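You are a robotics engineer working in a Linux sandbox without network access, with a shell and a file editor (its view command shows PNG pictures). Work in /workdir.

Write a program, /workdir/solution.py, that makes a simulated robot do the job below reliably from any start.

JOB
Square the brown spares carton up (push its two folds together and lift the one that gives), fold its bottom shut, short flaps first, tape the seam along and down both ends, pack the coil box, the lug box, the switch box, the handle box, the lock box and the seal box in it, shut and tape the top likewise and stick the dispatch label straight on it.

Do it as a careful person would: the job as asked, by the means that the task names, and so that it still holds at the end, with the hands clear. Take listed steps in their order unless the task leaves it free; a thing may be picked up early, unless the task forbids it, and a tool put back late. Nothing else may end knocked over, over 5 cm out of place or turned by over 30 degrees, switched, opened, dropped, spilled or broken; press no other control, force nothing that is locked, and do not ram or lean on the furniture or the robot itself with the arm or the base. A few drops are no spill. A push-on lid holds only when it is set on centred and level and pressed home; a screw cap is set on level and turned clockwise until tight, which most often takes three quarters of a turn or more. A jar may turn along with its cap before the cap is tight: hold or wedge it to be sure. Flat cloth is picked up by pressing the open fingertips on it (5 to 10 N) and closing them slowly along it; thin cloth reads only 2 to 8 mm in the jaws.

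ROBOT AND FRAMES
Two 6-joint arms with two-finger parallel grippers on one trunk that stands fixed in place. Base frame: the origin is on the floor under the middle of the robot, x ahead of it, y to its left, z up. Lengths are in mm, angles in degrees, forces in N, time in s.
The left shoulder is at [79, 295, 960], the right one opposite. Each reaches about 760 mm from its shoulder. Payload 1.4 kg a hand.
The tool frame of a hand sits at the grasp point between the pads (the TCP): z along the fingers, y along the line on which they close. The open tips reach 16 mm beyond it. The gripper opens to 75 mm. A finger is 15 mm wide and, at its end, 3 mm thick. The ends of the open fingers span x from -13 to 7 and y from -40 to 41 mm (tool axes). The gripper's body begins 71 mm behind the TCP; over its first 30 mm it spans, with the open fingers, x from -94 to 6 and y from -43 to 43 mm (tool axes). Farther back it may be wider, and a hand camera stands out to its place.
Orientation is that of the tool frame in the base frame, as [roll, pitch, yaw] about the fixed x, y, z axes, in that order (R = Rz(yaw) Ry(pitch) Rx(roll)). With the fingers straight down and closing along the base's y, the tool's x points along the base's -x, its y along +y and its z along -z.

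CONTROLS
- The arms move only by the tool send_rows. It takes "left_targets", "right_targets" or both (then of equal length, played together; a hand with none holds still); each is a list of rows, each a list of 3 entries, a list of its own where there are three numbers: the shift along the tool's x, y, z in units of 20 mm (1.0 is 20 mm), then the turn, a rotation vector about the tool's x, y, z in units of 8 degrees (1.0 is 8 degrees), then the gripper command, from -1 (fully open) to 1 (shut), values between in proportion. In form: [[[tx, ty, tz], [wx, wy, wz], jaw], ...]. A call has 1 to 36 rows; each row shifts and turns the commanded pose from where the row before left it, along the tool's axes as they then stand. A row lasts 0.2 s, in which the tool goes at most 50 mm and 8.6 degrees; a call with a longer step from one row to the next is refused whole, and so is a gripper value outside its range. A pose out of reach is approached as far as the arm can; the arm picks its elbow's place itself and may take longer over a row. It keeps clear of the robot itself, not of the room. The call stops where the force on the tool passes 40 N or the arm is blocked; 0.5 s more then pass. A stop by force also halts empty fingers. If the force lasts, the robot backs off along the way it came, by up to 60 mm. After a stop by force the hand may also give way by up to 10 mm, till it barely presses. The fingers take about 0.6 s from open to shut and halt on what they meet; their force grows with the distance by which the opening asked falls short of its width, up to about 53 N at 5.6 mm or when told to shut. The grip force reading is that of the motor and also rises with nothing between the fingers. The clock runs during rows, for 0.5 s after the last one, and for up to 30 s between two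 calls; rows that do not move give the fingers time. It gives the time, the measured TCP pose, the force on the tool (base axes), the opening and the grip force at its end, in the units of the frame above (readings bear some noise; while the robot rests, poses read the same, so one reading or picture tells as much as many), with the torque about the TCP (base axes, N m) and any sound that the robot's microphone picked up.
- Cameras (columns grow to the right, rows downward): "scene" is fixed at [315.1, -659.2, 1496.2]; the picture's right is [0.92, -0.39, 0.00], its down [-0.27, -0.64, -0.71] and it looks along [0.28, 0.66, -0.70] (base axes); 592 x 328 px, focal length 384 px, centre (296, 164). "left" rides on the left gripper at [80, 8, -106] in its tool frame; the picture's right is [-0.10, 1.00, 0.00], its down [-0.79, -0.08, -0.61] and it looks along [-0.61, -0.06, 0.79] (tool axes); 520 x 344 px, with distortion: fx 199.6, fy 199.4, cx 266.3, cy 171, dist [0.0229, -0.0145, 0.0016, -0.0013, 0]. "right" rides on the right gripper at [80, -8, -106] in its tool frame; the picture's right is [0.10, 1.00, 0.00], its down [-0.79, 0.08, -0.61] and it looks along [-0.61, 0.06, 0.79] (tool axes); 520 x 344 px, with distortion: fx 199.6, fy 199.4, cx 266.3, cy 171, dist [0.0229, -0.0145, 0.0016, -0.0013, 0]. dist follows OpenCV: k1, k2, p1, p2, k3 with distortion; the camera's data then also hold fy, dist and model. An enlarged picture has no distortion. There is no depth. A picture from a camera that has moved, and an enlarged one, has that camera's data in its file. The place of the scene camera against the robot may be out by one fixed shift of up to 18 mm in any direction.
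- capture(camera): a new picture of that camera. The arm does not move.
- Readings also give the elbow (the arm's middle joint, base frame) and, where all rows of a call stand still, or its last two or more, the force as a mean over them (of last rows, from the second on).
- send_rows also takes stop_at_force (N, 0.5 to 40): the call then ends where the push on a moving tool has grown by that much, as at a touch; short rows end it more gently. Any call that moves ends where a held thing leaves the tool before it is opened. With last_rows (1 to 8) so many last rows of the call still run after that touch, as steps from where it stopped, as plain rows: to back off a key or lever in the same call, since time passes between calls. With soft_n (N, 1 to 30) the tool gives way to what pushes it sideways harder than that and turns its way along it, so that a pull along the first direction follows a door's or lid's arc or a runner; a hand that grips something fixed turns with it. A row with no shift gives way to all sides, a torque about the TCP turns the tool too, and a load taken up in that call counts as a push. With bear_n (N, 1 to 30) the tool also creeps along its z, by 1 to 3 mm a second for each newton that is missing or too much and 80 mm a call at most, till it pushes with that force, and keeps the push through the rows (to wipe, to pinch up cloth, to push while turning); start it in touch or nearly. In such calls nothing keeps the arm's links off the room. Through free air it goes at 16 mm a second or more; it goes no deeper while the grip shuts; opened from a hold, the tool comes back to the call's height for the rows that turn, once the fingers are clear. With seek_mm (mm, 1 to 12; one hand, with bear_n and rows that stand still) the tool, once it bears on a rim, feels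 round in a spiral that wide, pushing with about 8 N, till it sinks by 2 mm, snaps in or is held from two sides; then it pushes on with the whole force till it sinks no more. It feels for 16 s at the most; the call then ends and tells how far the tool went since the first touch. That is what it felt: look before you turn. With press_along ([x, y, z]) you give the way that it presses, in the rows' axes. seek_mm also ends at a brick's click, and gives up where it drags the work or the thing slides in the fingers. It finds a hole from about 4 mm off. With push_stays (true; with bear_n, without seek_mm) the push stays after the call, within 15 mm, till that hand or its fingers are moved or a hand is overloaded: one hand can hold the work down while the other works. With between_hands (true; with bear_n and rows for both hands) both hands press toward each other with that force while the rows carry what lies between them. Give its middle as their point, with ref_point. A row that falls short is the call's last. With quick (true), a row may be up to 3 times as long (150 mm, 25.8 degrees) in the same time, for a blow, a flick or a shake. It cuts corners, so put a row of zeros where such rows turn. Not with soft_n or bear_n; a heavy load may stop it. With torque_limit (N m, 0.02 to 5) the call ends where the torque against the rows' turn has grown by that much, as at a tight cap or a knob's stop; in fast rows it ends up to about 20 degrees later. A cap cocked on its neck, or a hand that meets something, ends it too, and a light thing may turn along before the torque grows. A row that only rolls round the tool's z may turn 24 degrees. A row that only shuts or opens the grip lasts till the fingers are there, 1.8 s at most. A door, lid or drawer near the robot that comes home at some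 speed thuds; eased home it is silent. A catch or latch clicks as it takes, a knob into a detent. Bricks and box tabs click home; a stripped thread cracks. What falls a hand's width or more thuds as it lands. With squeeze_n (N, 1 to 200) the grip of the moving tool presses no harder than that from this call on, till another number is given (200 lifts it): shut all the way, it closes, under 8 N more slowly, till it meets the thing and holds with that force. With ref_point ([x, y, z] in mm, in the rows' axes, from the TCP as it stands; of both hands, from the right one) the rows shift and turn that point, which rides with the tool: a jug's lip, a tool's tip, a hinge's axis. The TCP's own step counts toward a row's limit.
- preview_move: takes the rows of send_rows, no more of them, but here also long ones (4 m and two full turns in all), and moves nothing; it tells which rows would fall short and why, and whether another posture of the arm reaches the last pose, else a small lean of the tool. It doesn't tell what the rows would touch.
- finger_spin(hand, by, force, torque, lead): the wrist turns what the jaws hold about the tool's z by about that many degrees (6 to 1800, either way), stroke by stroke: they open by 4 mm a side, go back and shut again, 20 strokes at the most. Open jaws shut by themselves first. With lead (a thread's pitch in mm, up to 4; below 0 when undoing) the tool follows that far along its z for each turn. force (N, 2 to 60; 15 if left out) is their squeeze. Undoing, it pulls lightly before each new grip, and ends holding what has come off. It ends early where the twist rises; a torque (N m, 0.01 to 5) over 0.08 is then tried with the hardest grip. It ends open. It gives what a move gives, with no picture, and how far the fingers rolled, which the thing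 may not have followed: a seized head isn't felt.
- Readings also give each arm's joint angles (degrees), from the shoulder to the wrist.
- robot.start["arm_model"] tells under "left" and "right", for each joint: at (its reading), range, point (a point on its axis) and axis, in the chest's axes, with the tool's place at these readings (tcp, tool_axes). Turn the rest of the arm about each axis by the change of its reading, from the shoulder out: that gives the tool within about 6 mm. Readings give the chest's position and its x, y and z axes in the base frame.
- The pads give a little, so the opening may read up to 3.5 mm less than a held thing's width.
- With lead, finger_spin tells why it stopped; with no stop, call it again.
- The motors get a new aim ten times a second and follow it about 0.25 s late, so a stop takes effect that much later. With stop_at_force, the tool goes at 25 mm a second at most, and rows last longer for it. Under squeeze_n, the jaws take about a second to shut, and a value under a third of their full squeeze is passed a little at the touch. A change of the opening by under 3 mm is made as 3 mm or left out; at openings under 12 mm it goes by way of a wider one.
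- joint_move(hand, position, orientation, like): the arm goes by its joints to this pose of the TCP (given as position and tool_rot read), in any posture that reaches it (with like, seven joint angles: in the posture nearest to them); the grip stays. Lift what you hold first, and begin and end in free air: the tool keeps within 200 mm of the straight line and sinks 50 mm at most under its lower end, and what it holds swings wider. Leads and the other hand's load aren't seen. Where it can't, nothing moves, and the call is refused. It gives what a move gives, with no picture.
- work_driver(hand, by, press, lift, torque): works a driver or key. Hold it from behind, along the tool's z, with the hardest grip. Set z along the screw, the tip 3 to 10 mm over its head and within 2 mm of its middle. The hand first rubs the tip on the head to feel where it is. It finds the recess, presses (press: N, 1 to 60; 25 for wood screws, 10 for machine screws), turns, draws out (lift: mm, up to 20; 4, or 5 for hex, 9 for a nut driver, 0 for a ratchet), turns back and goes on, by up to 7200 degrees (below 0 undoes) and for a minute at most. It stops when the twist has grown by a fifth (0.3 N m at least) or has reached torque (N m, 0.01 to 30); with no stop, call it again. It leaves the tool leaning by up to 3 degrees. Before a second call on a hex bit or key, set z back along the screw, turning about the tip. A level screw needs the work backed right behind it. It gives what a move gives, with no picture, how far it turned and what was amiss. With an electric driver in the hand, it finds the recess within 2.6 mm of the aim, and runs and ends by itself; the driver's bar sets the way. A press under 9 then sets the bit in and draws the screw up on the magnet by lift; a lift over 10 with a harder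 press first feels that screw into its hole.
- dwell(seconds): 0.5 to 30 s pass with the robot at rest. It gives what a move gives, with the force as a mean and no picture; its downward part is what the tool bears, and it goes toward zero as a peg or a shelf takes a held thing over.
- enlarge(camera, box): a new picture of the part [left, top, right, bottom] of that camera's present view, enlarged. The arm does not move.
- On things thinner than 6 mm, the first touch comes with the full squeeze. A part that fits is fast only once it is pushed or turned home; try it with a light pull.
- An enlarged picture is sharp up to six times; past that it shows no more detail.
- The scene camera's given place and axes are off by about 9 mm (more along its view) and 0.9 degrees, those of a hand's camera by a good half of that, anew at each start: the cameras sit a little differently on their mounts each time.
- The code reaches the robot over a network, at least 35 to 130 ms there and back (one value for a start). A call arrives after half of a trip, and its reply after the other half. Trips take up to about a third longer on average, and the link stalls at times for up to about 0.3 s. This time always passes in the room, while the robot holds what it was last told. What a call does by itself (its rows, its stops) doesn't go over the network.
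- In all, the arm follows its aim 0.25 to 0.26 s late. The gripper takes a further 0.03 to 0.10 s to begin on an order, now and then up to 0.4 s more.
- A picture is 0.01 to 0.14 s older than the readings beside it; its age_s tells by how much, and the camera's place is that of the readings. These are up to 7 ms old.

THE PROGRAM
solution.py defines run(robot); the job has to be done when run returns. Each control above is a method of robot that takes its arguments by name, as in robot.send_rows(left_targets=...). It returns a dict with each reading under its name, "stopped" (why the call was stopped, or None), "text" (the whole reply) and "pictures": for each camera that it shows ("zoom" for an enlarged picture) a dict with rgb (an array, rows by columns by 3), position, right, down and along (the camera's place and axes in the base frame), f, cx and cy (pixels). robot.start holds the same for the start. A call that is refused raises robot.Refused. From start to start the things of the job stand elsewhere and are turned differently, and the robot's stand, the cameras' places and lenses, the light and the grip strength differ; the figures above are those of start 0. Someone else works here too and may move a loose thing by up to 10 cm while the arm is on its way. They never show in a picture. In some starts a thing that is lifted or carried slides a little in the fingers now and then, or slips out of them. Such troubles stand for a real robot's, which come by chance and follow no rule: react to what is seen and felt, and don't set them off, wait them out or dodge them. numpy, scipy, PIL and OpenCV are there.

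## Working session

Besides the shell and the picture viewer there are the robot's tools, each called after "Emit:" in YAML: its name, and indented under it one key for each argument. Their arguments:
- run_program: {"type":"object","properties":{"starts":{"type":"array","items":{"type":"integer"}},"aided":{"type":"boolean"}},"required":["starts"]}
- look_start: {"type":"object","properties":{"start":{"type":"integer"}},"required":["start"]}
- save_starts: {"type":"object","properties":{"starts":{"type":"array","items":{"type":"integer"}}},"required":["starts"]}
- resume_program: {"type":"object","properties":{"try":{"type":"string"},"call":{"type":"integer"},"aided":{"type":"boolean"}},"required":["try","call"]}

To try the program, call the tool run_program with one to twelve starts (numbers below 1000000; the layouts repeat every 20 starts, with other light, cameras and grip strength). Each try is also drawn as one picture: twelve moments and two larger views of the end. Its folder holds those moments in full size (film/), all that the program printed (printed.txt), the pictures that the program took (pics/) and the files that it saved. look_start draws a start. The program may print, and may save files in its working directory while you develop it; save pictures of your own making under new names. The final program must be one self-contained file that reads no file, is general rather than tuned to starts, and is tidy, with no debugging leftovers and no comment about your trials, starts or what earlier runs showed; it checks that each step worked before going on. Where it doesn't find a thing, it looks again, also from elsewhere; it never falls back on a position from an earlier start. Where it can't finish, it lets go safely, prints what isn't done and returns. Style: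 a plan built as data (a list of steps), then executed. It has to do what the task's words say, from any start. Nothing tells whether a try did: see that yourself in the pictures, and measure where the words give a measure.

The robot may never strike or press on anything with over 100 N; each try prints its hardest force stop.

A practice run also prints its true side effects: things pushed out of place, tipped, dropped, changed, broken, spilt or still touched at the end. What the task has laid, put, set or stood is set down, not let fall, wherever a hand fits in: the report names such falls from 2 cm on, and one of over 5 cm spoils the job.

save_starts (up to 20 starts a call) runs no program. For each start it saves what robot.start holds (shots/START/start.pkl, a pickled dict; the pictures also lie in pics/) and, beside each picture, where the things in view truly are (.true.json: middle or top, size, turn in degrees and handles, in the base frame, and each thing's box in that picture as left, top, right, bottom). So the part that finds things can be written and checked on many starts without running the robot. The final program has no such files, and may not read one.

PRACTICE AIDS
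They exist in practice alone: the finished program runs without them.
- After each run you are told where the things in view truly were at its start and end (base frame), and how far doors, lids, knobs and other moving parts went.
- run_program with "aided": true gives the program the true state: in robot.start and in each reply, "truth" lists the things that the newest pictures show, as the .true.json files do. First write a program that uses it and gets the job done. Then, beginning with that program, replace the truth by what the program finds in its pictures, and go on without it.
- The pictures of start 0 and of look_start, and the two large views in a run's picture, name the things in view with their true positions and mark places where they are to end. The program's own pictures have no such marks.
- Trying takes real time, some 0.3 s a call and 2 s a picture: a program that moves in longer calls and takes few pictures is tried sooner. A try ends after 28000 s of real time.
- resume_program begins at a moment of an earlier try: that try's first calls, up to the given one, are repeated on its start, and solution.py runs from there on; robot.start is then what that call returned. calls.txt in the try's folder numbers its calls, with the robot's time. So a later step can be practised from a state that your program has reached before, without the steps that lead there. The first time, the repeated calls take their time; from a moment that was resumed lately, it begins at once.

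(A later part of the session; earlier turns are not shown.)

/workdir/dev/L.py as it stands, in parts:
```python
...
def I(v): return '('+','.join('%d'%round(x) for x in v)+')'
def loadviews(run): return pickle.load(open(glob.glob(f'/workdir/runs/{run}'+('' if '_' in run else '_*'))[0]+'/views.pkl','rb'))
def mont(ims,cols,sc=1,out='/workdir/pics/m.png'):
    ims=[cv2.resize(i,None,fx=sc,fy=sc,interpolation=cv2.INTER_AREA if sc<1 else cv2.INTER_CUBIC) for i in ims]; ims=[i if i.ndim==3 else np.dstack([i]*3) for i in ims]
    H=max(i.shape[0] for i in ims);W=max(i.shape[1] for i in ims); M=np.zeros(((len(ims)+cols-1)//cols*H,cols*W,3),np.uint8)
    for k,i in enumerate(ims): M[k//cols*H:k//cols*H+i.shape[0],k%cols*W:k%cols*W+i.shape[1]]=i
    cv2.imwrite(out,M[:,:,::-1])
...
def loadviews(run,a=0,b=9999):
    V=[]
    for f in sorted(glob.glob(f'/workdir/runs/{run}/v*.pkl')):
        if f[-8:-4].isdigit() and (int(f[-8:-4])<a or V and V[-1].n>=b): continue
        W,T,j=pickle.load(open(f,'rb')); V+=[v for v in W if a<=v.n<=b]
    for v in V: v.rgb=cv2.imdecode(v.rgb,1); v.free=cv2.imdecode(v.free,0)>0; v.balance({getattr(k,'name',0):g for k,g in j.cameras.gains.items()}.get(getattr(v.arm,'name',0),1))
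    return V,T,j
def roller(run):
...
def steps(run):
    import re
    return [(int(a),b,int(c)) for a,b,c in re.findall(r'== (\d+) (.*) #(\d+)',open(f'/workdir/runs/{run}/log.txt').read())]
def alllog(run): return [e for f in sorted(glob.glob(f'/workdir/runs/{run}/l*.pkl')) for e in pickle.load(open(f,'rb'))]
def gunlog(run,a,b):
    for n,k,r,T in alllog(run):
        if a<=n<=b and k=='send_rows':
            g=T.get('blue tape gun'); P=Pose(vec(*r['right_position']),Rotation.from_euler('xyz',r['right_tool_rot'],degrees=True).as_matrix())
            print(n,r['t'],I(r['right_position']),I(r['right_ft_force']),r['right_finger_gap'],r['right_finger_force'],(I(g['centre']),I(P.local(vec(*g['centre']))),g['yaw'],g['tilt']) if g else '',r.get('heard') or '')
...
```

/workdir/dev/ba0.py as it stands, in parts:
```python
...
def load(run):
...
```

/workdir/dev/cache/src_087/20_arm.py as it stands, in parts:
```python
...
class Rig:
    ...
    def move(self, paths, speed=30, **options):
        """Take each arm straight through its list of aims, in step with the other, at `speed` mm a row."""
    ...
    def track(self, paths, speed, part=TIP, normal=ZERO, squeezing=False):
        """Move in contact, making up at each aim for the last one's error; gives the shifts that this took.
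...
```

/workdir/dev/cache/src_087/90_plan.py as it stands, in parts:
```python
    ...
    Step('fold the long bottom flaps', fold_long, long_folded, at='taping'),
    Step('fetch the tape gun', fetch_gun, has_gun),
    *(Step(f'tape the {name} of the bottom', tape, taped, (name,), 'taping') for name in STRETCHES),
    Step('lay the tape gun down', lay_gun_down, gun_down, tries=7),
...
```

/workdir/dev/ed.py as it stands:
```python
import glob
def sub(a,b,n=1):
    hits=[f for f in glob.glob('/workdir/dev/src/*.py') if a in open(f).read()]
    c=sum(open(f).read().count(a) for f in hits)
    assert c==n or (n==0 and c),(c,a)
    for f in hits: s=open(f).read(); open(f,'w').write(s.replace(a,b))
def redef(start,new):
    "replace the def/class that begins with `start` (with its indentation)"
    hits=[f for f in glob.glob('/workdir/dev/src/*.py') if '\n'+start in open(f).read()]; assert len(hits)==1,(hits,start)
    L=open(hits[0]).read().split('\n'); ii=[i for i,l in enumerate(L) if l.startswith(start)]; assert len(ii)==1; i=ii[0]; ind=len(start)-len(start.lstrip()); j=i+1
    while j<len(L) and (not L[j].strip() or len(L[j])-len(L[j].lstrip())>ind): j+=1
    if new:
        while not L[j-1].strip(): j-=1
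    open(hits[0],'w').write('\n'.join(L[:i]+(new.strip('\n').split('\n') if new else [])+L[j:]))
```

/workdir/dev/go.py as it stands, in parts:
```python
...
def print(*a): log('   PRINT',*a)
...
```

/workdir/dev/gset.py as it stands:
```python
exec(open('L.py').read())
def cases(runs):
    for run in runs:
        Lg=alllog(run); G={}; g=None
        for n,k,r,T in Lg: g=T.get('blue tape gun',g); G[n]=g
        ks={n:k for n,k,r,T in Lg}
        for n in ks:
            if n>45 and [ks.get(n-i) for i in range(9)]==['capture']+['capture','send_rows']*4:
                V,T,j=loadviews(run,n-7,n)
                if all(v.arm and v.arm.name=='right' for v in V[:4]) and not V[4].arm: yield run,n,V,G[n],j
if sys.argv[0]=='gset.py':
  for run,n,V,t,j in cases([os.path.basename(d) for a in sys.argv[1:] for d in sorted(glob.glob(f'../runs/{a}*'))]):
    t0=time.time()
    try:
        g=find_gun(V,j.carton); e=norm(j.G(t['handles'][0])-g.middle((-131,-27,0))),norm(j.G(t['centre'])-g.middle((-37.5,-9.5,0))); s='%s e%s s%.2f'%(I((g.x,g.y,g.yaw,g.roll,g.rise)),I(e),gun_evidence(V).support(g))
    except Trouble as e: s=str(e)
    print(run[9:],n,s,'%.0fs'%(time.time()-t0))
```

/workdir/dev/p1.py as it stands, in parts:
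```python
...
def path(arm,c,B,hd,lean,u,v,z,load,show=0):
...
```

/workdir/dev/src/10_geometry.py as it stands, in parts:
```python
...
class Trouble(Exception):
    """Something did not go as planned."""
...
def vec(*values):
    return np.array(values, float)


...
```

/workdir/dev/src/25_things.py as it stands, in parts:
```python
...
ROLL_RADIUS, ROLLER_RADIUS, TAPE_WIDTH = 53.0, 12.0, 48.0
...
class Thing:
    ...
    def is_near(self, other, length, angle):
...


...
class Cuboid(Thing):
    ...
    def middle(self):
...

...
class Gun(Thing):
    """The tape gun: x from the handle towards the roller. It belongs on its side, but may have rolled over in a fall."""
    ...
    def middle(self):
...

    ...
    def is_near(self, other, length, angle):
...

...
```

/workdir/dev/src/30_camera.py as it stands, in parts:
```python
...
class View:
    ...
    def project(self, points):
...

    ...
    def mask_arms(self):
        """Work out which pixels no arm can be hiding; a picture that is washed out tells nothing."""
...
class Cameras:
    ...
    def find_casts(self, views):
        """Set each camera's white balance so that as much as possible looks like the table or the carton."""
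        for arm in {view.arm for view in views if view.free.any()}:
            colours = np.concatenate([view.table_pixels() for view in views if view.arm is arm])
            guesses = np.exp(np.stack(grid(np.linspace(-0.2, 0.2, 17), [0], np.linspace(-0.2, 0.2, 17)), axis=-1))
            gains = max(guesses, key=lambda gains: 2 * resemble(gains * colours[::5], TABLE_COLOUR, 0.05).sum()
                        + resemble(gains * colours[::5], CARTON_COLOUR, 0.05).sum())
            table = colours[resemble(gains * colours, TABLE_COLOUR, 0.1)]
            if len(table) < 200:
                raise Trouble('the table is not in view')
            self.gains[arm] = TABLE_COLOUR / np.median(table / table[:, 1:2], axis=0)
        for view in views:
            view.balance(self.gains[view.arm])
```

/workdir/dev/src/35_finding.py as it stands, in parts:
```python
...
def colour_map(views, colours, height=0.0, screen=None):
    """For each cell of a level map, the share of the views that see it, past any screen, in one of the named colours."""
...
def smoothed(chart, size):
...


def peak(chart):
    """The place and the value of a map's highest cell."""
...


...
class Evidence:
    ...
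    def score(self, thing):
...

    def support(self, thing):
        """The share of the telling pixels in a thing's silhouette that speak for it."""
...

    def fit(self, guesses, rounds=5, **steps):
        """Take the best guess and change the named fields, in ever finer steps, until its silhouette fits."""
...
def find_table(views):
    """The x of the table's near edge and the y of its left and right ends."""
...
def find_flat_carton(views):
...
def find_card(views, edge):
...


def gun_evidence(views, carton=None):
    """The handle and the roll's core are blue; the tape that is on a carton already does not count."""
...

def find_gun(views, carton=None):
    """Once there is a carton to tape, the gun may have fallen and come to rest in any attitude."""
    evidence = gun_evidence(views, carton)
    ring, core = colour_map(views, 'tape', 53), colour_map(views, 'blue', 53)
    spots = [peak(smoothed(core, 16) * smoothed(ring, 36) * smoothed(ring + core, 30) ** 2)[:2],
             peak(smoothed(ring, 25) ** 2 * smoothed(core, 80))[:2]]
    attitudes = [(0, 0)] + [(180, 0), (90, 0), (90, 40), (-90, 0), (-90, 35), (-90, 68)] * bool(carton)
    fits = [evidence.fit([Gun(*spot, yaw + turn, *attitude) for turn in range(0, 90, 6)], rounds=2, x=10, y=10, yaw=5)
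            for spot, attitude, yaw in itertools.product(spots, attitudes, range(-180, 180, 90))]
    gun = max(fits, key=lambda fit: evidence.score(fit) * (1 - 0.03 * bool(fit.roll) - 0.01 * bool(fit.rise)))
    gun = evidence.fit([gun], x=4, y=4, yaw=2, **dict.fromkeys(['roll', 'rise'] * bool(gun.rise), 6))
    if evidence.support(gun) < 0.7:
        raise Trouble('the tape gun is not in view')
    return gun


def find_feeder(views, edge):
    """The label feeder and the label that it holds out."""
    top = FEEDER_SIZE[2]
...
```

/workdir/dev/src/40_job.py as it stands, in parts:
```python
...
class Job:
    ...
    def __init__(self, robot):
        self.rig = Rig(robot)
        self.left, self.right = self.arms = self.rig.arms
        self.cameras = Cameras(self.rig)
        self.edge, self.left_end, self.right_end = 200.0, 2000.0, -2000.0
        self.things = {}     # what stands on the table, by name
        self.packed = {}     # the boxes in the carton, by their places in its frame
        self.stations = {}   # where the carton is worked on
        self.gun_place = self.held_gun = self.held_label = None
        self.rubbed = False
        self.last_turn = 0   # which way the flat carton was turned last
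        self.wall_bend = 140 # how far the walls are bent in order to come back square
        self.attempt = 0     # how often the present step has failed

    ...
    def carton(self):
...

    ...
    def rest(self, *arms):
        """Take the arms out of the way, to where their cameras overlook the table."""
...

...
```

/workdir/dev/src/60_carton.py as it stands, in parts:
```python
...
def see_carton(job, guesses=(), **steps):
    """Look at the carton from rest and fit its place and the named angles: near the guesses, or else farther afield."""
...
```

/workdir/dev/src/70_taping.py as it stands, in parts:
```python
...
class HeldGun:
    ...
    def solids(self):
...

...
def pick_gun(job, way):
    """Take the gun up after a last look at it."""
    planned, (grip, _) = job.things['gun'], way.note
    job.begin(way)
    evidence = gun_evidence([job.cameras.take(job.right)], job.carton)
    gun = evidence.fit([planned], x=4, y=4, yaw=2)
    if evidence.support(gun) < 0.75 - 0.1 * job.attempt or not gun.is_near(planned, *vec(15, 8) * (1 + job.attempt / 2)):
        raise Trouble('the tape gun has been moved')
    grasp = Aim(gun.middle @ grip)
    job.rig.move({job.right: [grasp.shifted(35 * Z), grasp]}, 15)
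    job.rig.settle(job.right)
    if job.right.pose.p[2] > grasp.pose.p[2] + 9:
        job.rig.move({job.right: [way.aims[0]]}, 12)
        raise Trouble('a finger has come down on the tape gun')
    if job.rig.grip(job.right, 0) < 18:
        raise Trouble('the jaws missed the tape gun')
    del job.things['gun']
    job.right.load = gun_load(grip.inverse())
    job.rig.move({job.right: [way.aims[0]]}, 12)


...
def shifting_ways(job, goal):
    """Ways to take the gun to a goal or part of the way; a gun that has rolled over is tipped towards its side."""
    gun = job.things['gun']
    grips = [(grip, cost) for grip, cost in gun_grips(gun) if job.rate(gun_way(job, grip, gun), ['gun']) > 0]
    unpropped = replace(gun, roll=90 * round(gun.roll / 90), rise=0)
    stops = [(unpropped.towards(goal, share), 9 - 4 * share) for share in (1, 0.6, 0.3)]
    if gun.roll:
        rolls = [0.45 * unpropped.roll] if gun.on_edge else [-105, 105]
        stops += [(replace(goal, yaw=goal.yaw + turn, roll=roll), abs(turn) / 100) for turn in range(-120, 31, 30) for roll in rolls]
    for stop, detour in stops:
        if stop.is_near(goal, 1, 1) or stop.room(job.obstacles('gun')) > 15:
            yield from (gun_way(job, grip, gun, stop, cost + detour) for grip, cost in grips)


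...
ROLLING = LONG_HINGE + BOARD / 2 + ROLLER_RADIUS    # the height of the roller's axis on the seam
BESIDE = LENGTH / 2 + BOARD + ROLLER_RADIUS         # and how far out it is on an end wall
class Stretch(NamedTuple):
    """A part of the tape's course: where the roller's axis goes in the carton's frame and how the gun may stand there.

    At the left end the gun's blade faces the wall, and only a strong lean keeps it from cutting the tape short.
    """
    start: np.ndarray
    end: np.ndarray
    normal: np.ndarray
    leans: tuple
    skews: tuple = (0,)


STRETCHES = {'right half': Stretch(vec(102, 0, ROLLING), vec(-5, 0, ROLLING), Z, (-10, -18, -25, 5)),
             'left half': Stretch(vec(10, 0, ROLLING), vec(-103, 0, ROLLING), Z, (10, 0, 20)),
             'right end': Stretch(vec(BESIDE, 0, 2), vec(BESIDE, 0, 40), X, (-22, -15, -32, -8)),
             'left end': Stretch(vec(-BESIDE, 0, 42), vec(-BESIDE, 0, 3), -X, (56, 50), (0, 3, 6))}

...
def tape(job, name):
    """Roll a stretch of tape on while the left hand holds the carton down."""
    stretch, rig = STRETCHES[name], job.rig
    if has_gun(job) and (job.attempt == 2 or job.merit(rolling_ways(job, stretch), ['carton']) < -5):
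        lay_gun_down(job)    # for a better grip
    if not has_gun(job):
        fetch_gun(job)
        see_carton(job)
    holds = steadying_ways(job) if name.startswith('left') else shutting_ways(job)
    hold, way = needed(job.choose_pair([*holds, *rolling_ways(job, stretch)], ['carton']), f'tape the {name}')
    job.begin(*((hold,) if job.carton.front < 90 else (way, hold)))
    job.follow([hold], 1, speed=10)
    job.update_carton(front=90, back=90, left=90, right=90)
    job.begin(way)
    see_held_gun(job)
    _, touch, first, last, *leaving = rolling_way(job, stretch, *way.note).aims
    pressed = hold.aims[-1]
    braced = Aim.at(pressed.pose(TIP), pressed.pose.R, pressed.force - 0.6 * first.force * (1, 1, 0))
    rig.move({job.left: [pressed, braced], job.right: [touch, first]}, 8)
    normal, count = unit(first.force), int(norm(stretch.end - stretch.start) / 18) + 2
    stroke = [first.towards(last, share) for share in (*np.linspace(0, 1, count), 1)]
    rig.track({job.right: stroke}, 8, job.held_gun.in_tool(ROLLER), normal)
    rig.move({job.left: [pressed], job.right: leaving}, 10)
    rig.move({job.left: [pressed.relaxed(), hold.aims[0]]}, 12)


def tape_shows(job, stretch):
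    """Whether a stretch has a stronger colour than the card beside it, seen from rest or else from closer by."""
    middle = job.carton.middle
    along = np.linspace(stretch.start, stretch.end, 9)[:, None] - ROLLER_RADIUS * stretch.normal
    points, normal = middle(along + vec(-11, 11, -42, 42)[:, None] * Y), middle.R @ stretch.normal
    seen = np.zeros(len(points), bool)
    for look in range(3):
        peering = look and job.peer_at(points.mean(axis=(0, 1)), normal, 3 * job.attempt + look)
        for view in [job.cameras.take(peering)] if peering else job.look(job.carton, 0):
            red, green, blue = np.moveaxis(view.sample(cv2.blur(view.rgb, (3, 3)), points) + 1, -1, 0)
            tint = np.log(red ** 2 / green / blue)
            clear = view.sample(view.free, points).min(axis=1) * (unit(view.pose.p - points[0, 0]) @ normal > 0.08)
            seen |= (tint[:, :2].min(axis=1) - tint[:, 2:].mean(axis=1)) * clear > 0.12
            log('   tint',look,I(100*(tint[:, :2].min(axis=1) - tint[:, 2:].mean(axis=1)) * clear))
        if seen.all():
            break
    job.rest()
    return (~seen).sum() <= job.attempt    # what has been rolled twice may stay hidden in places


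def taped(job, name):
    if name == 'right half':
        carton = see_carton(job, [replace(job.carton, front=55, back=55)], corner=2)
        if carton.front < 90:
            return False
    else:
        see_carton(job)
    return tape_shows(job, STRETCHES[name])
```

```bash
cd /workdir/dev; cat > y_.py <<'E'
exec(open('L.py').read())
import collections
D=collections.defaultdict(list)
for d in sorted(d for a in ('088','092','095') for d in glob.glob(f'/workdir/runs/{a}*')):
    run=os.path.basename(d); S=steps(run); R=roller(run)
    for (k,name,a),(_,nn,b) in zip(S,S[1:]+[(0,'',9999)]):
        if k in (13,14,32,33):
            y=[p[1] for n,(p,f) in R.items() if a<n<b and -5<p[2]<45 and 118<abs(p[0])<130]
            if y and abs(np.mean(y))<30: D[k].append(np.mean(y))
for k,v in D.items(): print(k,len(v),np.mean(v).round(1),np.std(v).round(1),I((min(v),max(v))))
E
python3 y_.py; sed -n '/== 11 /,$p' /workdir/runs/095_start73/log.txt | grep -v "seen\|PRINT\|reset\|NOT OK\|tint" | cut -c1-130; N=12 W=150 ./sm 095_start7[4-7] 095_start8 | grep -v "DROPPED\|^   seen\|NOT OK"
```

```text
13 22 2.6 3.7 (-4,11)
14 21 4.0 3.4 (-1,12)
32 21 2.2 6.1 (-10,11)
33 20 6.2 2.3 (0,11)
== 11 tape the right half of the bottom  #248
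  !! 270 551.9 {'stopped': 'stopped in row 24 (right hand): the held thing left the tool; the commanded pose is now the measured o
   EXC done Trouble('stopped in row 24 (right hand): the held thing left the tool; the commanded pose is now the measured one') #2
== 11 tape the right half of the bottom  #272
   gun (322,-648,11,-90,0) err (4,-5,-8) #281
   EXC act Trouble('the tape gun has been moved') #286 ['tape', 'fetch_gun', 'shift_gun', 'pick_gun']
CHECKPOINT 296  MB 266 t 587.9
== 12 tape the left half of the bottom  #296
   gun (321,-647,12,-90,0) err (5,-5,-8) #305
   EXC act Trouble('the tape gun has been moved') #308 ['tape', 'fetch_gun', 'shift_gun', 'pick_gun']
== 12 tape the left half of the bottom AGAIN 1 #321
   gun (321,-646,10,-90,0) err (5,-7,-8) #330
   EXC act Trouble('the tape gun has been moved') #334 ['tape', 'fetch_gun', 'shift_gun', 'pick_gun']
== 12 tape the left half of the bottom AGAIN 2 #347
   gun (321,-646,16,-90,0) err (4,-3,-8) #356
   gun (529,-611,-52,0,0) err (-3,-1,0) #380
   gun (549,-559,31,0,0) err (-2,0,0) #407
  !! 421 792.8 {'stopped': 'stopped in row 14 (right hand): the held thing left the tool; the commanded pose is now the measured o
   EXC act Trouble('stopped in row 14 (right hand): the held thing left the tool; the commanded pose is now the measured one') #42
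== 12 tape the left half of the bottom AGAIN 2 #436
   gun (342,-339,108,180,0) err (-1,0,2) #445
   EXC act Trouble('the tape gun is not in view') #469 ['tape', 'fetch_gun', 'locate_gun', 'locate_gun', 'find_gun']
== 12 tape the left half of the bottom AGAIN 3 #481
   EXC act Trouble('the tape gun is not in view') #490 ['tape', 'fetch_gun', 'locate_gun', 'locate_gun', 'find_gun']
FAILED
# 095_start74
   EXC act Trouble('stopped in row 7 (right hand): the held thing left the tool; the commanded pose is now the measured one') #1072 ['tape', 'fetch_gu
== 31 tape the left half of the top  #1086
   hands off #1172 l(301,218,1080) e(1,0,1) F(0,-1,0) g0 r(618,-350,1046) e(7,0,30) F(1,0,0) g0 bb=90 bt=90 ft=90 lt=90 lw=89 c(455,-76,792) -37 90
== 32 tape the right end of the top  #1172
  !! 1293 2076.4 {'heard': 'thud'}
   hands off #1297 l(302,216,1080) e(2,-3,1) F(0,-1,0) g74 r(536,-334,1132) e(6,-1,32) F(0,-1,0) g0 bt=90 ft=90 lt=90 lw=89 rt=90 c(455,-75,792) -37 9
== 38 rub it down  #1484
FINISHED real 3092 s
# 095_start75
== 32 tape the right end of the top AGAIN 2 #1279
   hands off #1341 l(300,210,1082) e(0,-6,5) F(1,0,1) g74 r(588,-392,1064) e(9,-2,32) F(1,0,0) g0 bt=90 ft=90 lt=90 lw=88 rt=90 c(458,-74,792) -36 90
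== 33 tape the left end of the top  #1341
   EXC act Trouble('a finger has come down on the tape gun') #1385 ['tape', 'fetch_gun', 'shift_gun', 'pick_gun']
== 33 tape the left end of the top AGAIN 1 #1398
== 38 rub it down  #1549
FINISHED real 3291 s
# 095_start76
== 30 tape the right half of the top  #903
   hands off #937 l(282,215,1087) e(3,0,6) F(0,0,1) g75 r(607,-384,1049) e(7,0,27) F(1,0,0) g0 bb=90 bt=90 ft=90 lt=90 lw=87 rt=90 c(461,-67,792) -36 
== 31 tape the left half of the top  #937
   hands off #1061 l(282,214,1087) e(3,-2,5) F(2,0,1) g0 r(623,-339,1028) e(5,2,25) F(0,0,0) g0 bb=90 bt=90 ft=90 lt=90 lw=87 c(460,-66,792) -36 90
== 32 tape the right end of the top  #1061
   hands off #1178 l(282,215,1086) e(3,-1,4) F(1,0,1) g75 r(617,-351,1039) e(5,0,25) F(0,1,0) g0 bb=90 bt=90 ft=90 lt=90 lw=87 rt=90 c(460,-66,792) -3
== 38 rub it down  #1312
FINISHED real 2918 s
# 095_start77
   hands off #1314 l(284,212,1082) e(0,-4,0) F(0,0,1) g0 r(513,-444,1116) e(7,-3,35) F(0,0,0) g0 bt=90 ft=90 lt=90 lw=87 c(460,-73,792) -34 90
== 32 tape the right end of the top  #1314
  !! 1406 2410.4 {'stopped': 'stopped in row 11 (right hand): the held thing left the tool; the commanded pose is now the measured one'}
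   EXC act Trouble('stopped in row 11 (right hand): the held thing left the tool; the commanded pose is now the measured one') #1408 ['tape', 'fetch_g
== 32 tape the right end of the top  #1422
  !! 1485 2548.7 {'heard': 'thud'}
   hands off #1489 l(287,216,1084) e(3,0,2) F(-1,-1,1) g75 r(550,-318,1127) e(8,0,29) F(0,0,0) g0 bb=90 bt=90 ft=90 lt=90 lw=87 c(459,-67,792) -35 90
== 38 rub it down  #1682
FINISHED real 3626 s
# 095_start80
   EXC act Trouble('right hand out of reach, approached as far as the arm can') #881 ['tape', 'fetch_gun', 'shift_gun', 'put_gun', 'grip', 'send']
== 31 tape the left half of the top AGAIN 1 #895
  !! 966 1583.1 {'heard': 'thud'}
   hands off #970 l(282,213,1081) e(2,-3,1) F(0,0,0) g0 r(542,-417,1123) e(8,-3,38) F(0,0,0) g0 bt=90 ft=90 lt=90 lw=88 c(473,-76,792) -34 90
== 32 tape the right end of the top  #970
   hands off #1040 l(283,216,1082) e(3,0,1) F(0,0,1) g75 r(613,-406,1060) e(8,-1,32) F(0,0,-1) g0 bb=90 bt=90 ft=90 lt=90 lw=88 rt=90 c(472,-76,792) -
== 38 rub it down  #1206
FINISHED real 2634 s
# 095_start81
   EXC act Trouble('the tape gun has been moved') #863 ['tape', 'fetch_gun', 'shift_gun', 'pick_gun']
== 31 tape the left half of the top AGAIN 1 #876
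  !! 1002 1674.1 {'heard': 'thud'}
   hands off #1006 l(287,217,1079) e(-4,0,-1) F(0,0,0) g0 r(522,-372,1122) e(8,-1,30) F(0,0,0) g0 bb=90 bt=90 ft=90 lt=90 lw=87 c(448,-99,792) -33 90
== 32 tape the right end of the top  #1006
   hands off #1081 l(288,217,1078) e(-3,0,-2) F(-1,0,1) g75 r(594,-367,1046) e(7,1,26) F(0,0,-1) g0 bb=90 bt=90 ft=90 lt=90 lw=87 rt=90 c(448,-98,792)
== 38 rub it down  #1278
FINISHED real 2832 s
# 095_start82
== 31 tape the left half of the top  #1363
   EXC act Trouble('the tape gun has been moved') #1377 ['tape', 'fetch_gun', 'shift_gun', 'pick_gun']
== 31 tape the left half of the top AGAIN 1 #1390
   hands off #1496 l(296,213,1081) e(5,-1,4) F(1,-1,0) g0 r(630,-360,1054) e(7,0,32) F(0,0,0) g0 bt=90 ft=90 lt=90 lw=89 rt=90 c(475,-72,792) -34 90
== 32 tape the right end of the top  #1496
   hands off #1613 l(294,216,1078) e(3,2,1) F(1,-1,0) g75 r(616,-389,1065) e(8,-1,34) F(-1,1,0) g0 bt=90 ft=90 lt=90 lw=89 rt=90 c(475,-72,792) -34 90
== 38 rub it down  #1781
FINISHED real 3625 s
```

```bash
cd /workdir/dev; cat > y_.py <<'E'
from ed import *
sub('''    At the left end the gun's blade faces the wall, and only a strong lean keeps it from cutting the tape short.
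''','''    The aims lie a little in front of the seam, since the wrist gives way sideways under the roller's load.
    At the left end the gun's blade faces the wall, and only a strong lean keeps it from cutting the tape short.
''')
sub("vec(102, 0, ROLLING), vec(-5, 0, ROLLING)","vec(102, -4, ROLLING), vec(-5, -3, ROLLING)")
sub("vec(10, 0, ROLLING), vec(-103, 0, ROLLING)","vec(10, -2, ROLLING), vec(-103, -2, ROLLING)")
sub("vec(BESIDE, 0, 2), vec(BESIDE, 0, 40)","vec(BESIDE, -2, 2), vec(BESIDE, -2, 40)")
sub("vec(-BESIDE, 0, 42), vec(-BESIDE, 0, 3)","vec(-BESIDE, -4, 42), vec(-BESIDE, -4, 3)")
sub('''    rig.move({job.left: [pressed], job.right: leaving}, 10)
''','''    rig.move({job.left: [pressed], job.right: leaving}, 10)
    if name.startswith('right'):
        job.rest(job.right)    # the tape is cut on the way, while the carton is still held
''')
exec(open('L.py').read())
gunlog('095_start73',445,464)
V,T,j=loadviews('095_start73',461,470)
W,_,_=loadviews('095_start73',445,445)
mont([W[0].rgb]+[v.rgb for v in V[:5]],3,.7)
E
python3 y_.py | cut -c1-120
```

```text
446 828.2 (368,-474,838) (0,-1,0) 62.2 0.0 ('(353,-374,767)', '(113,20,47)', 108.0, 176) 
447 829.1 (366,-476,834) (1,-1,-1) 62.2 0.1 ('(351,-375,767)', '(113,20,43)', 108.0, 175) 
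448 830.0 (366,-477,834) (1,0,0) 62.2 0.1 ('(351,-375,767)', '(114,19,43)', 108.0, 175) 
450 832.1 (362,-473,766) (-1,0,0) 62.2 0.1 ('(350,-375,768)', '(95,14,-24)', 108.0, 174) 
451 833.0 (360,-473,764) (-1,0,0) 62.2 0.0 ('(352,-375,767)', '(93,17,-24)', 107.0, 176) 
452 834.4 (362,-473,765) (-1,1,1) 21.8 51.7 ('(354,-376,770)', '(93,17,-26)', 107.0, 172) 
453 836.2 (362,-474,828) (1,0,-3) 21.8 52.0 ('(355,-378,832)', '(92,17,-24)', 107.0, 170) 
454 841.7 (436,-620,860) (1,0,-3) 21.8 51.4 ('(517,-573,867)', '(92,-9,-17)', 32.0, 113) 
455 843.6 (431,-618,798) (0,1,-4) 21.8 51.6 ('(514,-571,806)', '(94,-8,-17)', 32.0, 113) 
456 844.5 (433,-621,801) (-1,0,-5) 21.8 51.8 ('(516,-574,809)', '(93,-9,-17)', 32.0, 112) 
457 845.8 (434,-621,789) (1,0,-3) 21.8 52.3 ('(516,-575,797)', '(92,-8,-17)', 32.0, 112) 
458 848.2 (431,-619,781) (1,0,0) 21.8 52.1 ('(514,-574,789)', '(94,-5,-17)', 32.0, 113) 
459 849.7 (432,-624,794) (0,0,1) 61.7 0.1 ('(533,-601,768)', '(99,-34,19)', 33.0, 176) 
460 851.1 (401,-562,804) (0,-1,-1) 61.8 0.1 ('(533,-601,767)', '(109,-19,90)', 33.0, 176) 
461 858.9 (408,-220,1020) (1,0,0) 0.0 35.5  
463 863.3 (503,-265,1016) (-1,1,0) 0.0 35.4  
```

View /workdir/pics/m.png

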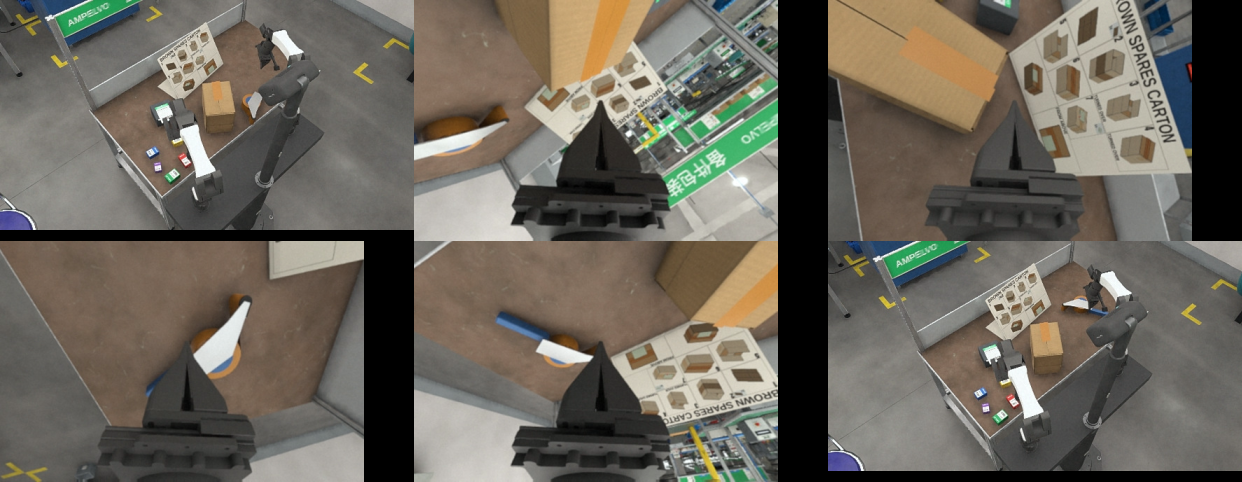

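```bash
cd /workdir/dev; cat > y_.py <<'E'
exec(open('L.py').read())
for a,b in ((461,469),(482,490)):
    V,T,j=loadviews('095_start73',a,b)
    E=gun_evidence(V,j.carton)
    ring, core = colour_map(V, 'tape', 53), colour_map(V, 'blue', 53)
    print(I(peak(smoothed(core, 16) * smoothed(ring, 36) * smoothed(ring + core, 30) ** 2)[:2]),I(peak(smoothed(ring, 25) ** 2 * smoothed(core, 80))[:2]))
    g=E.fit([Gun(565,-590,33,180)],x=8,y=8,yaw=4); print(I((g.x,g.y,g.yaw)),E.score(g),E.support(g))
ims=[]
for run,n in (('095_start73',308),('095_start81',863),('095_start82',1377)):
    V,T,j=loadviews(run,n,n); p=j.things['gun']; E=gun_evidence(V,j.carton); g=E.fit([p],x=4,y=4,yaw=2)
    t=[T['blue tape gun'] for m,k,r,T in alllog(run) if m<=n and 'blue tape gun' in T][-1]
    print(run,I((p.x,p.y,p.yaw,p.roll,p.rise)),I((g.x,g.y,g.yaw)),E.support(g),[I(j.G(t['handles'][0])-f.middle((-131,-27,0)))+I(j.G(t['centre'])-f.middle((-37.5,-9.5,0))) for f in (p,g)],t['tilt'])
    v=V[0]; im=v.rgb.copy()
    for f,c in ((p,(255,0,0)),(g,(0,255,0))):
        for s in f.solids(): cv2.polylines(im,[cv2.convexHull(np.int32(v.project(s)))],True,c,1)
    ims.append(im)
mont(ims,3,.85)
E
python3 y_.py
```

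```text
(466,-576) (502,-536)
(558,-590,32) 3296.0 0.7883802816901408
(454,-580) (502,-532)
(556,-589,26) 3558.0 0.799424509140149
095_start73 (321,-647,12,-90,0) (314,-647,26) 0.9624910975706259 ['(19,-26,-31)(5,-5,-8)', '(16,3,-31)(9,3,-8)'] 90
095_start81 (610,-326,-139,-90,0) (610,-332,-139) 0.6968224299065421 ['(-8,9,24)(-3,1,8)', '(-8,14,24)(-2,7,8)'] 90
095_start82 (630,-378,174,-90,0) (633,-380,169) 0.6755167718777076 ['(-5,-15,39)(-3,-3,12)', '(-6,-3,39)(-5,2,12)'] 90
```

View /workdir/pics/m.png

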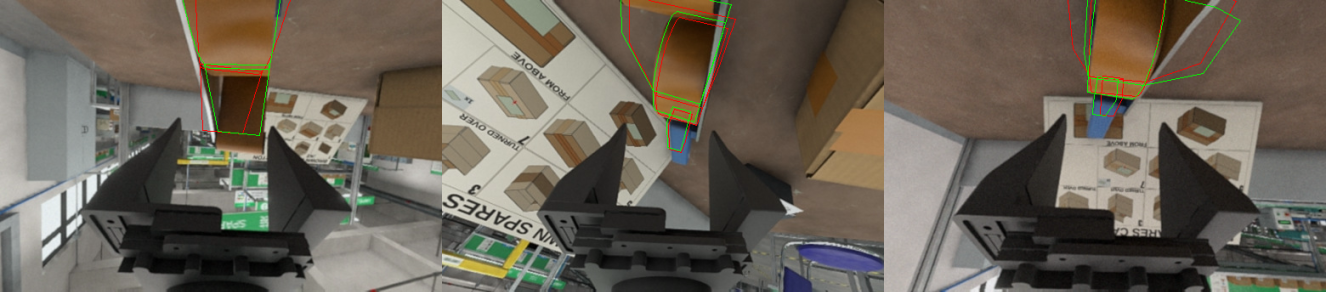

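```bash
cd /workdir/dev; cat > y_.py <<'E'
from ed import *
redef("def find_gun(",'''def find_gun(views, carton=None):
    """Once there is a carton to tape, the gun may have fallen and come to rest in any attitude."""
    evidence = gun_evidence(views, carton)
    ring, core = colour_map(views, 'tape', 53), colour_map(views, 'blue', 53)
    spots = [peak(smoothed(core, 16) * smoothed(ring, 36) * smoothed(ring + core, 30) ** 2)[:2],
             peak(smoothed(ring, 25) ** 2 * smoothed(core, 80))[:2]]
    attitudes = [(0, 0)] + [(180, 0), (90, 0), (90, 40), (-90, 0), (-90, 35), (-90, 68)] * bool(carton)
    fits = []
    for shifts, enough in (((0,), 0.88), ((-55, 0, 55), 0.66)):
        for spot, attitude, yaw in itertools.product(spots, attitudes, range(-180, 180, 90)):
            places = vec(*spot, yaw) + list(itertools.product(shifts, shifts, range(0, 90, 6)))
            fits.append(evidence.fit([Gun(*place, *attitude) for place in places], rounds=2, x=10, y=10, yaw=5))
        gun = max(fits, key=lambda fit: evidence.score(fit) * (1 - 0.03 * bool(fit.roll) - 0.01 * bool(fit.rise)))
        gun = evidence.fit([gun], x=4, y=4, yaw=2, **dict.fromkeys(['roll', 'rise'] * bool(gun.rise), 6))
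        if evidence.support(gun) > enough:
            return gun
    raise Trouble('the tape gun is not in view')
''')
sub('''    if evidence.support(gun) < 0.75 - 0.1 * job.attempt or not gun.is_near(planned, *vec(15, 8) * (1 + job.attempt / 2)):
''','''    leeway = min(job.attempt + 2 * bool(gun.roll), 3)    # a gun that has rolled over is known less well
    if evidence.support(gun) < 0.75 - 0.08 * leeway or not gun.is_near(planned, 15 + 6 * leeway, 8 + 4 * leeway):
''')
sub('''        rolls = [0.45 * unpropped.roll] if gun.on_edge else [-105, 105]
        stops += [(replace(goal, yaw=goal.yaw + turn, roll=roll), abs(turn) / 100) for turn in range(-120, 31, 30) for roll in rolls]
''','''        rolls = [0.45 * unpropped.roll] if gun.on_edge else [-102, -88, 88, 102]
        stops += [(replace(goal, yaw=goal.yaw + turn, roll=roll), abs(turn) / 100 + (abs(roll) > 90))
                  for turn in range(-120, 31, 30) for roll in rolls]
''')
sub("(job.attempt == 2 or job.merit","(job.strokes == 2 or job.merit")
sub('''    rig.track({job.right: stroke}, 8,''','''    job.strokes += 1
    rig.track({job.right: stroke}, 8,''')
sub('''    return (~seen).sum() <= job.attempt    # what has been rolled twice may stay hidden in places''',
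    '''    return (~seen).sum() < min(job.strokes, 4)    # what has been rolled twice may stay hidden in places''')
redef("def taped(",'''def taped(job, name):
    """Whether the flaps stay down and the tape shows along a stretch."""
    if name == 'right half':
        see_carton(job, [replace(job.carton, front=55, back=55)], corner=2)
    else:
        see_carton(job)
    if job.carton.front < 90 or not job.strokes or not tape_shows(job, STRETCHES[name]):
        return False
    job.strokes = 0
    return True
''')
sub('''        self.rubbed = False
''','''        self.rubbed = False
        self.strokes = 0     # how often the present stretch of tape has been rolled on
''')
sub("tape, taped, (name,), 'taping') for name","tape, taped, (name,), 'taping', 6) for name",2)
sub("fetch_gun, has_gun),","fetch_gun, has_gun, tries=6),",2)
sub('''    along = np.linspace(stretch.start, stretch.end, 9)[:, None] - ROLLER_RADIUS * stretch.normal
''','''    along = np.linspace(stretch.start, stretch.end, 9)[:, None] * (1, 0, 1) - ROLLER_RADIUS * stretch.normal
''')
E
python3 y_.py; echo "Job.strokes=0" >> L.py; echo "Job.strokes=0" >> tail.py; export OMP_NUM_THREADS=1; python3 gset.py 095_start7 > o1 & python3 gset.py 095_start8 > o2; wait; cat o1 o2 | wc -l;  cat o1 o2 | awk '{split($4,a,/[(,)]/); if(a[2]>14||a[3]>9||$0~/not in/||$2==469||$2==490)print}'; cat o1 o2 | awk '{print $NF}' | sort | uniq -c | tr '\n' ' '
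```

```text
90
73 281 (323,-648,10,-90,0) e(48,10) s0.89 3s
73 305 (321,-647,12,-90,0) e(44,10) s0.89 3s
73 330 (321,-645,10,-90,0) e(50,13) s0.88 4s
73 356 (321,-646,16,-90,0) e(39,10) s0.90 4s
73 469 (557,-589,32,180,0) e(4,3) s0.79 19s
73 490 (555,-592,26,180,0) e(6,3) s0.81 16s
81 858 (615,-326,-138,-90,0) e(28,11) s0.82 14s
81 885 (612,-332,223,-90,0) e(27,10) s0.80 13s
82 1372 (630,-378,-187,-90,0) e(42,12) s0.81 18s
82 1399 (626,-377,-188,-90,0) e(41,12) s0.81 16s
      1 13s       3 14s       1 15s       4 16s       3 17s       1 18s       2 19s       7 3s      59 4s       9 5s 
```

```bash
cd /workdir/dev; cat > y_.py <<'E'
exec(open('L.py').read())
V,T,j=loadviews('095_start78',0,38)
for v in V: v.mask_arms()
j.cameras.gains={}; j.cameras.find_casts(V) if 0 else 0
print([int(v.free.mean()*100) for v in V])
try: j.cameras.find_casts(V)
except Exception as e: print(repr(e))
print(find_table(V), find_flat_carton(V), find_gun(V), find_card(V,356))
E
python3 y_.py 2>&1 | cut -c1-400
```

```text
[78, 78, 78, 77, 78, 79, 76, 70, 82, 83, 82, 82, 82, 83, 82, 82, 0, 0, 0, 0, 0]
KeyError(None)
(np.float64(356.0), np.float64(392.0), np.float64(-900.0)) Carton(x=np.float64(502.75), y=np.float64(-269.0), yaw=np.float64(-93.0), corner=2.0, lying=True, lower=0.0, front=0.0, right=0.0, back=0.0, left=0.0) Gun(x=np.float64(630.25), y=np.float64(-541.5), yaw=np.float64(11.0), roll=0, rise=0) Card(x=np.float64(785.0), y=np.float64(-296.0), yaw=0.0)
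```

```bash
cd /workdir/dev; sed -i 's/view.balance(self.gains\[view.arm\])/view.balance(self.gains.get(view.arm, 1))/' src/30_camera.py; python3 y_.py 2>&1 | sed -n 2p | cut -c1-80; grep -n "take()\|(None" src/*.py | cut -c1-170; cat src/80_label.py | sed -n '/^def take_label/,$p'
```

```text
(np.float64(356.0), np.float64(392.0), np.float64(-900.0)) Carton(x=np.float64(5
src/30_camera.py:98:        self.lenses = {arm: View(pictures[arm.name if arm else 'scene'], arm, {}) for arm in (None, *rig.arms)}
src/35_finding.py:57:    def __init__(self, views, own, against, printed=None, parts=slice(None)):
src/35_finding.py:61:    def add(self, views, own, against, printed=None, parts=slice(None)):
src/40_job.py:94:        """Close-ups of a thing and its surroundings from the scene's camera (None) and the hands'."""
src/40_job.py:97:        views = [self.cameras.close_up(camera, around) for camera in cameras or (None, *self.arms)]
src/40_job.py:106:            return self.look(thing, 25, (None, self.right))
src/40_job.py:223:    views.append(job.cameras.take())
src/50_boxes.py:54:            views += [job.cameras.take(camera) for camera in (None, *job.arms)]
src/50_boxes.py:100:        for aims in filter(None, (way.aims[1:-1], [down.shifted(12 * Z)])):
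src/50_boxes.py:122:    reached = way.arm.margin(moved(slice(None)).joints()).min(axis=0) > 6
src/50_boxes.py:229:    note_boxes(job, [job.cameras.take(camera) for camera in (None, *job.arms)])
src/60_carton.py:97:    pair = needed(next(filter(None, pairs), None), 'slide the carton')
src/70_taping.py:41:    job.things['gun'] = find_gun(views + [job.cameras.take()], job.carton)
def take_label(job):
    job.rest()
    job.things['feeder'], job.things['label'] = find_feeder(job.look(job.things['feeder'], 110), job.edge)
    job.held_label, job.left.load = None, Load()
    way = needed(job.choose(peeling_ways(job, job.things['label']), ['feeder', 'label']), 'take the label')
    job.begin(way)
    job.follow([way], 1, 2)
    job.rig.grip(job.left, 0)
    job.follow([way], 2, speed=6)
    job.held_label = HeldLabel(job.left.pose, way.note)
    corners = job.left.pose.local(np.concatenate(job.held_label.solids()))
    job.left.load = Load(tuple((*corner, 20) for corner in corners))


def laying_ways(job):
    """Ways to lower the label's far end onto its place and let the rest follow."""
    held, lid = job.held_label, job.carton.lid
    for lean in (66, 60, 54):
        R = fingers(job.carton.yaw, lean, -90) @ held.root.R.T
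        roots = [lid((LABEL_SIZE[1] / 2 - held.free * cos(slope), LABEL_LANE, held.free * sin(slope)))
                 for slope in np.linspace(105 - lean, 7, 4)]
        aims = [Aim.at(root, R, part=held.root.p) for root in roots]
        yield Way(job.left, [aims[0].shifted(35 * Z), *aims, aims[-1].shifted(-40 * lid.R[:, 0])], cost=(66 - lean) / 60)


def has_label(job):
    """Bring the label over its place and see how it sits in the jaws."""
    if not job.held_label:
        return False
    job.begin(needed(job.choose(laying_ways(job), ['carton'], []), 'bring the label to the carton'))
    guess = replace(job.held_label, tool=job.left.pose)
    evidence = label_evidence(job.look_at_load(job.left, guess))
    as_taken = evidence.fit([guess], droop=4)
    shifted = evidence.fit([as_taken], aside=4, free=4, droop=4)
    turned = evidence.fit([shifted], turn=4, aside=4, free=4, droop=4)
    _, job.held_label = max(zip((1.3, 1.15, 1), (as_taken, shifted, turned)), key=lambda fit: fit[0] * evidence.score(fit[1]))
    log('   held',[(I((h.turn,h.aside,h.free,h.droop)),'%.3f %.2f'%(evidence.score(h)/evidence.score(as_taken),evidence.support(h))) for h in (as_taken,shifted,turned)])
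    return evidence.support(turned) > 0.8


def pressing_ways(job, point, force):
    """Ways for the right fingertip to press on a point of the lid."""
    for toe, lean in itertools.product((60, 90, 120), (25, 40, 55, 65)):
        press = Aim.against(job.carton.lid(point), fingers(job.carton.yaw + toe, lean), -Z, force)
        yield Way(job.right, [press.relaxed().shifted(45 * Z), press.relaxed(), press], cost=lean / 200)


def lay_label(job):
    """Lay the label on the lid and let go of it while the other hand holds its far end down."""
    if not job.held_label:
        return
    way = needed(job.choose(laying_ways(job), ['carton'], []), 'lay the label on the carton')
    job.rig.track({job.left: way.aims[:1] + way.aims[:-1]}, 8, job.held_label.root.p)
    job.left.load = Load()
    hold = needed(job.choose(pressing_ways(job, (42, LABEL_LANE, 0), 12), ['carton']), 'hold the label down')
    job.begin(hold)
    job.follow([hold], 1, speed=8)
    job.rig.grip(job.left, 14)
    job.held_label = None
    job.rig.move({job.left: [way.aims[-1], way.aims[-1].shifted(60 * Z)]}, 6)
    job.rig.move({job.right: hold.aims[1::-1]}, 10)


def labelled(job):
    """Whether the label lies on the lid, along its edges."""
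    carton = see_carton(job)
    x, y, z = carton.lid(LABEL_LANE * Y)
    place = Cuboid(x, y, carton.yaw - 90, tuple(LABEL_SIZE), z - TABLE)
    evidence = label_evidence(job.look(place, 30))
    label = evidence.fit([place], x=8, y=8, yaw=4)
    log('   label',I(carton.lid.local(label.middle.p)),label.yaw-place.yaw,evidence.support(label))
    return evidence.support(label) > 0.8 and label.is_near(place, 25, 8)


def rubbing_way(job, gap):
    """The way to draw the left fingertips over the label from its far end."""
    R = fingers(job.carton.yaw, 43)
    stroke = [Aim.against(job.carton.lid((along, LABEL_LANE, 0)), R, -Z, 8) for along in np.linspace(53, -60, 6)]
    first, last = stroke[0].relaxed(), stroke[-1].relaxed()
    return Way(job.left, [first.shifted(35 * Z), first, *stroke, last, last.shifted(35 * Z)], gap)


def rub_label(job):
    """Rub the label down from its middle outward while the other hand holds the carton."""
    strokes = [rubbing_way(job, gap) for gap in (0, 28, 58)]
    holds = [way._replace(aims=way.aims + way.aims[-1:] * 7) for way in pressing_ways(job, (60, -58, 0), 15)]
    _, hold = needed(job.choose_pair([strokes[-1], *holds], ['carton']), 'rub the label down')
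    job.begin(hold)
    job.follow([hold], 1, 3, speed=10)
    for way in strokes:
        job.begin(way)
        job.follow([way], 1, 2, speed=8)
        job.rig.track({job.left: way.aims[2:-2]}, 8, normal=Z)
        job.follow([way], -2, speed=10)
    job.rig.move({job.right: hold.aims[1::-1]}, 10)
    job.rubbed = True


def rubbed(job):
    return job.rubbed and labelled(job)
```

```bash
cd /workdir/dev; export OMP_NUM_THREADS=1; (python3 feas.py 9 | tail -3 | cut -c1-200) & (python3 feas.py 18 | tail -3| cut -c1-200); wait; python3 b.py go "DROPS=(13,)"
```

```text
9 op(350,-240) tu(340,-145) ta(418,-170) 31:0.05 33:0.06 se,lo,sw,co,lu,sw,ha  74s
18  lo,co,se,ha,lu,lu  92s
smoke ok send_rows
```

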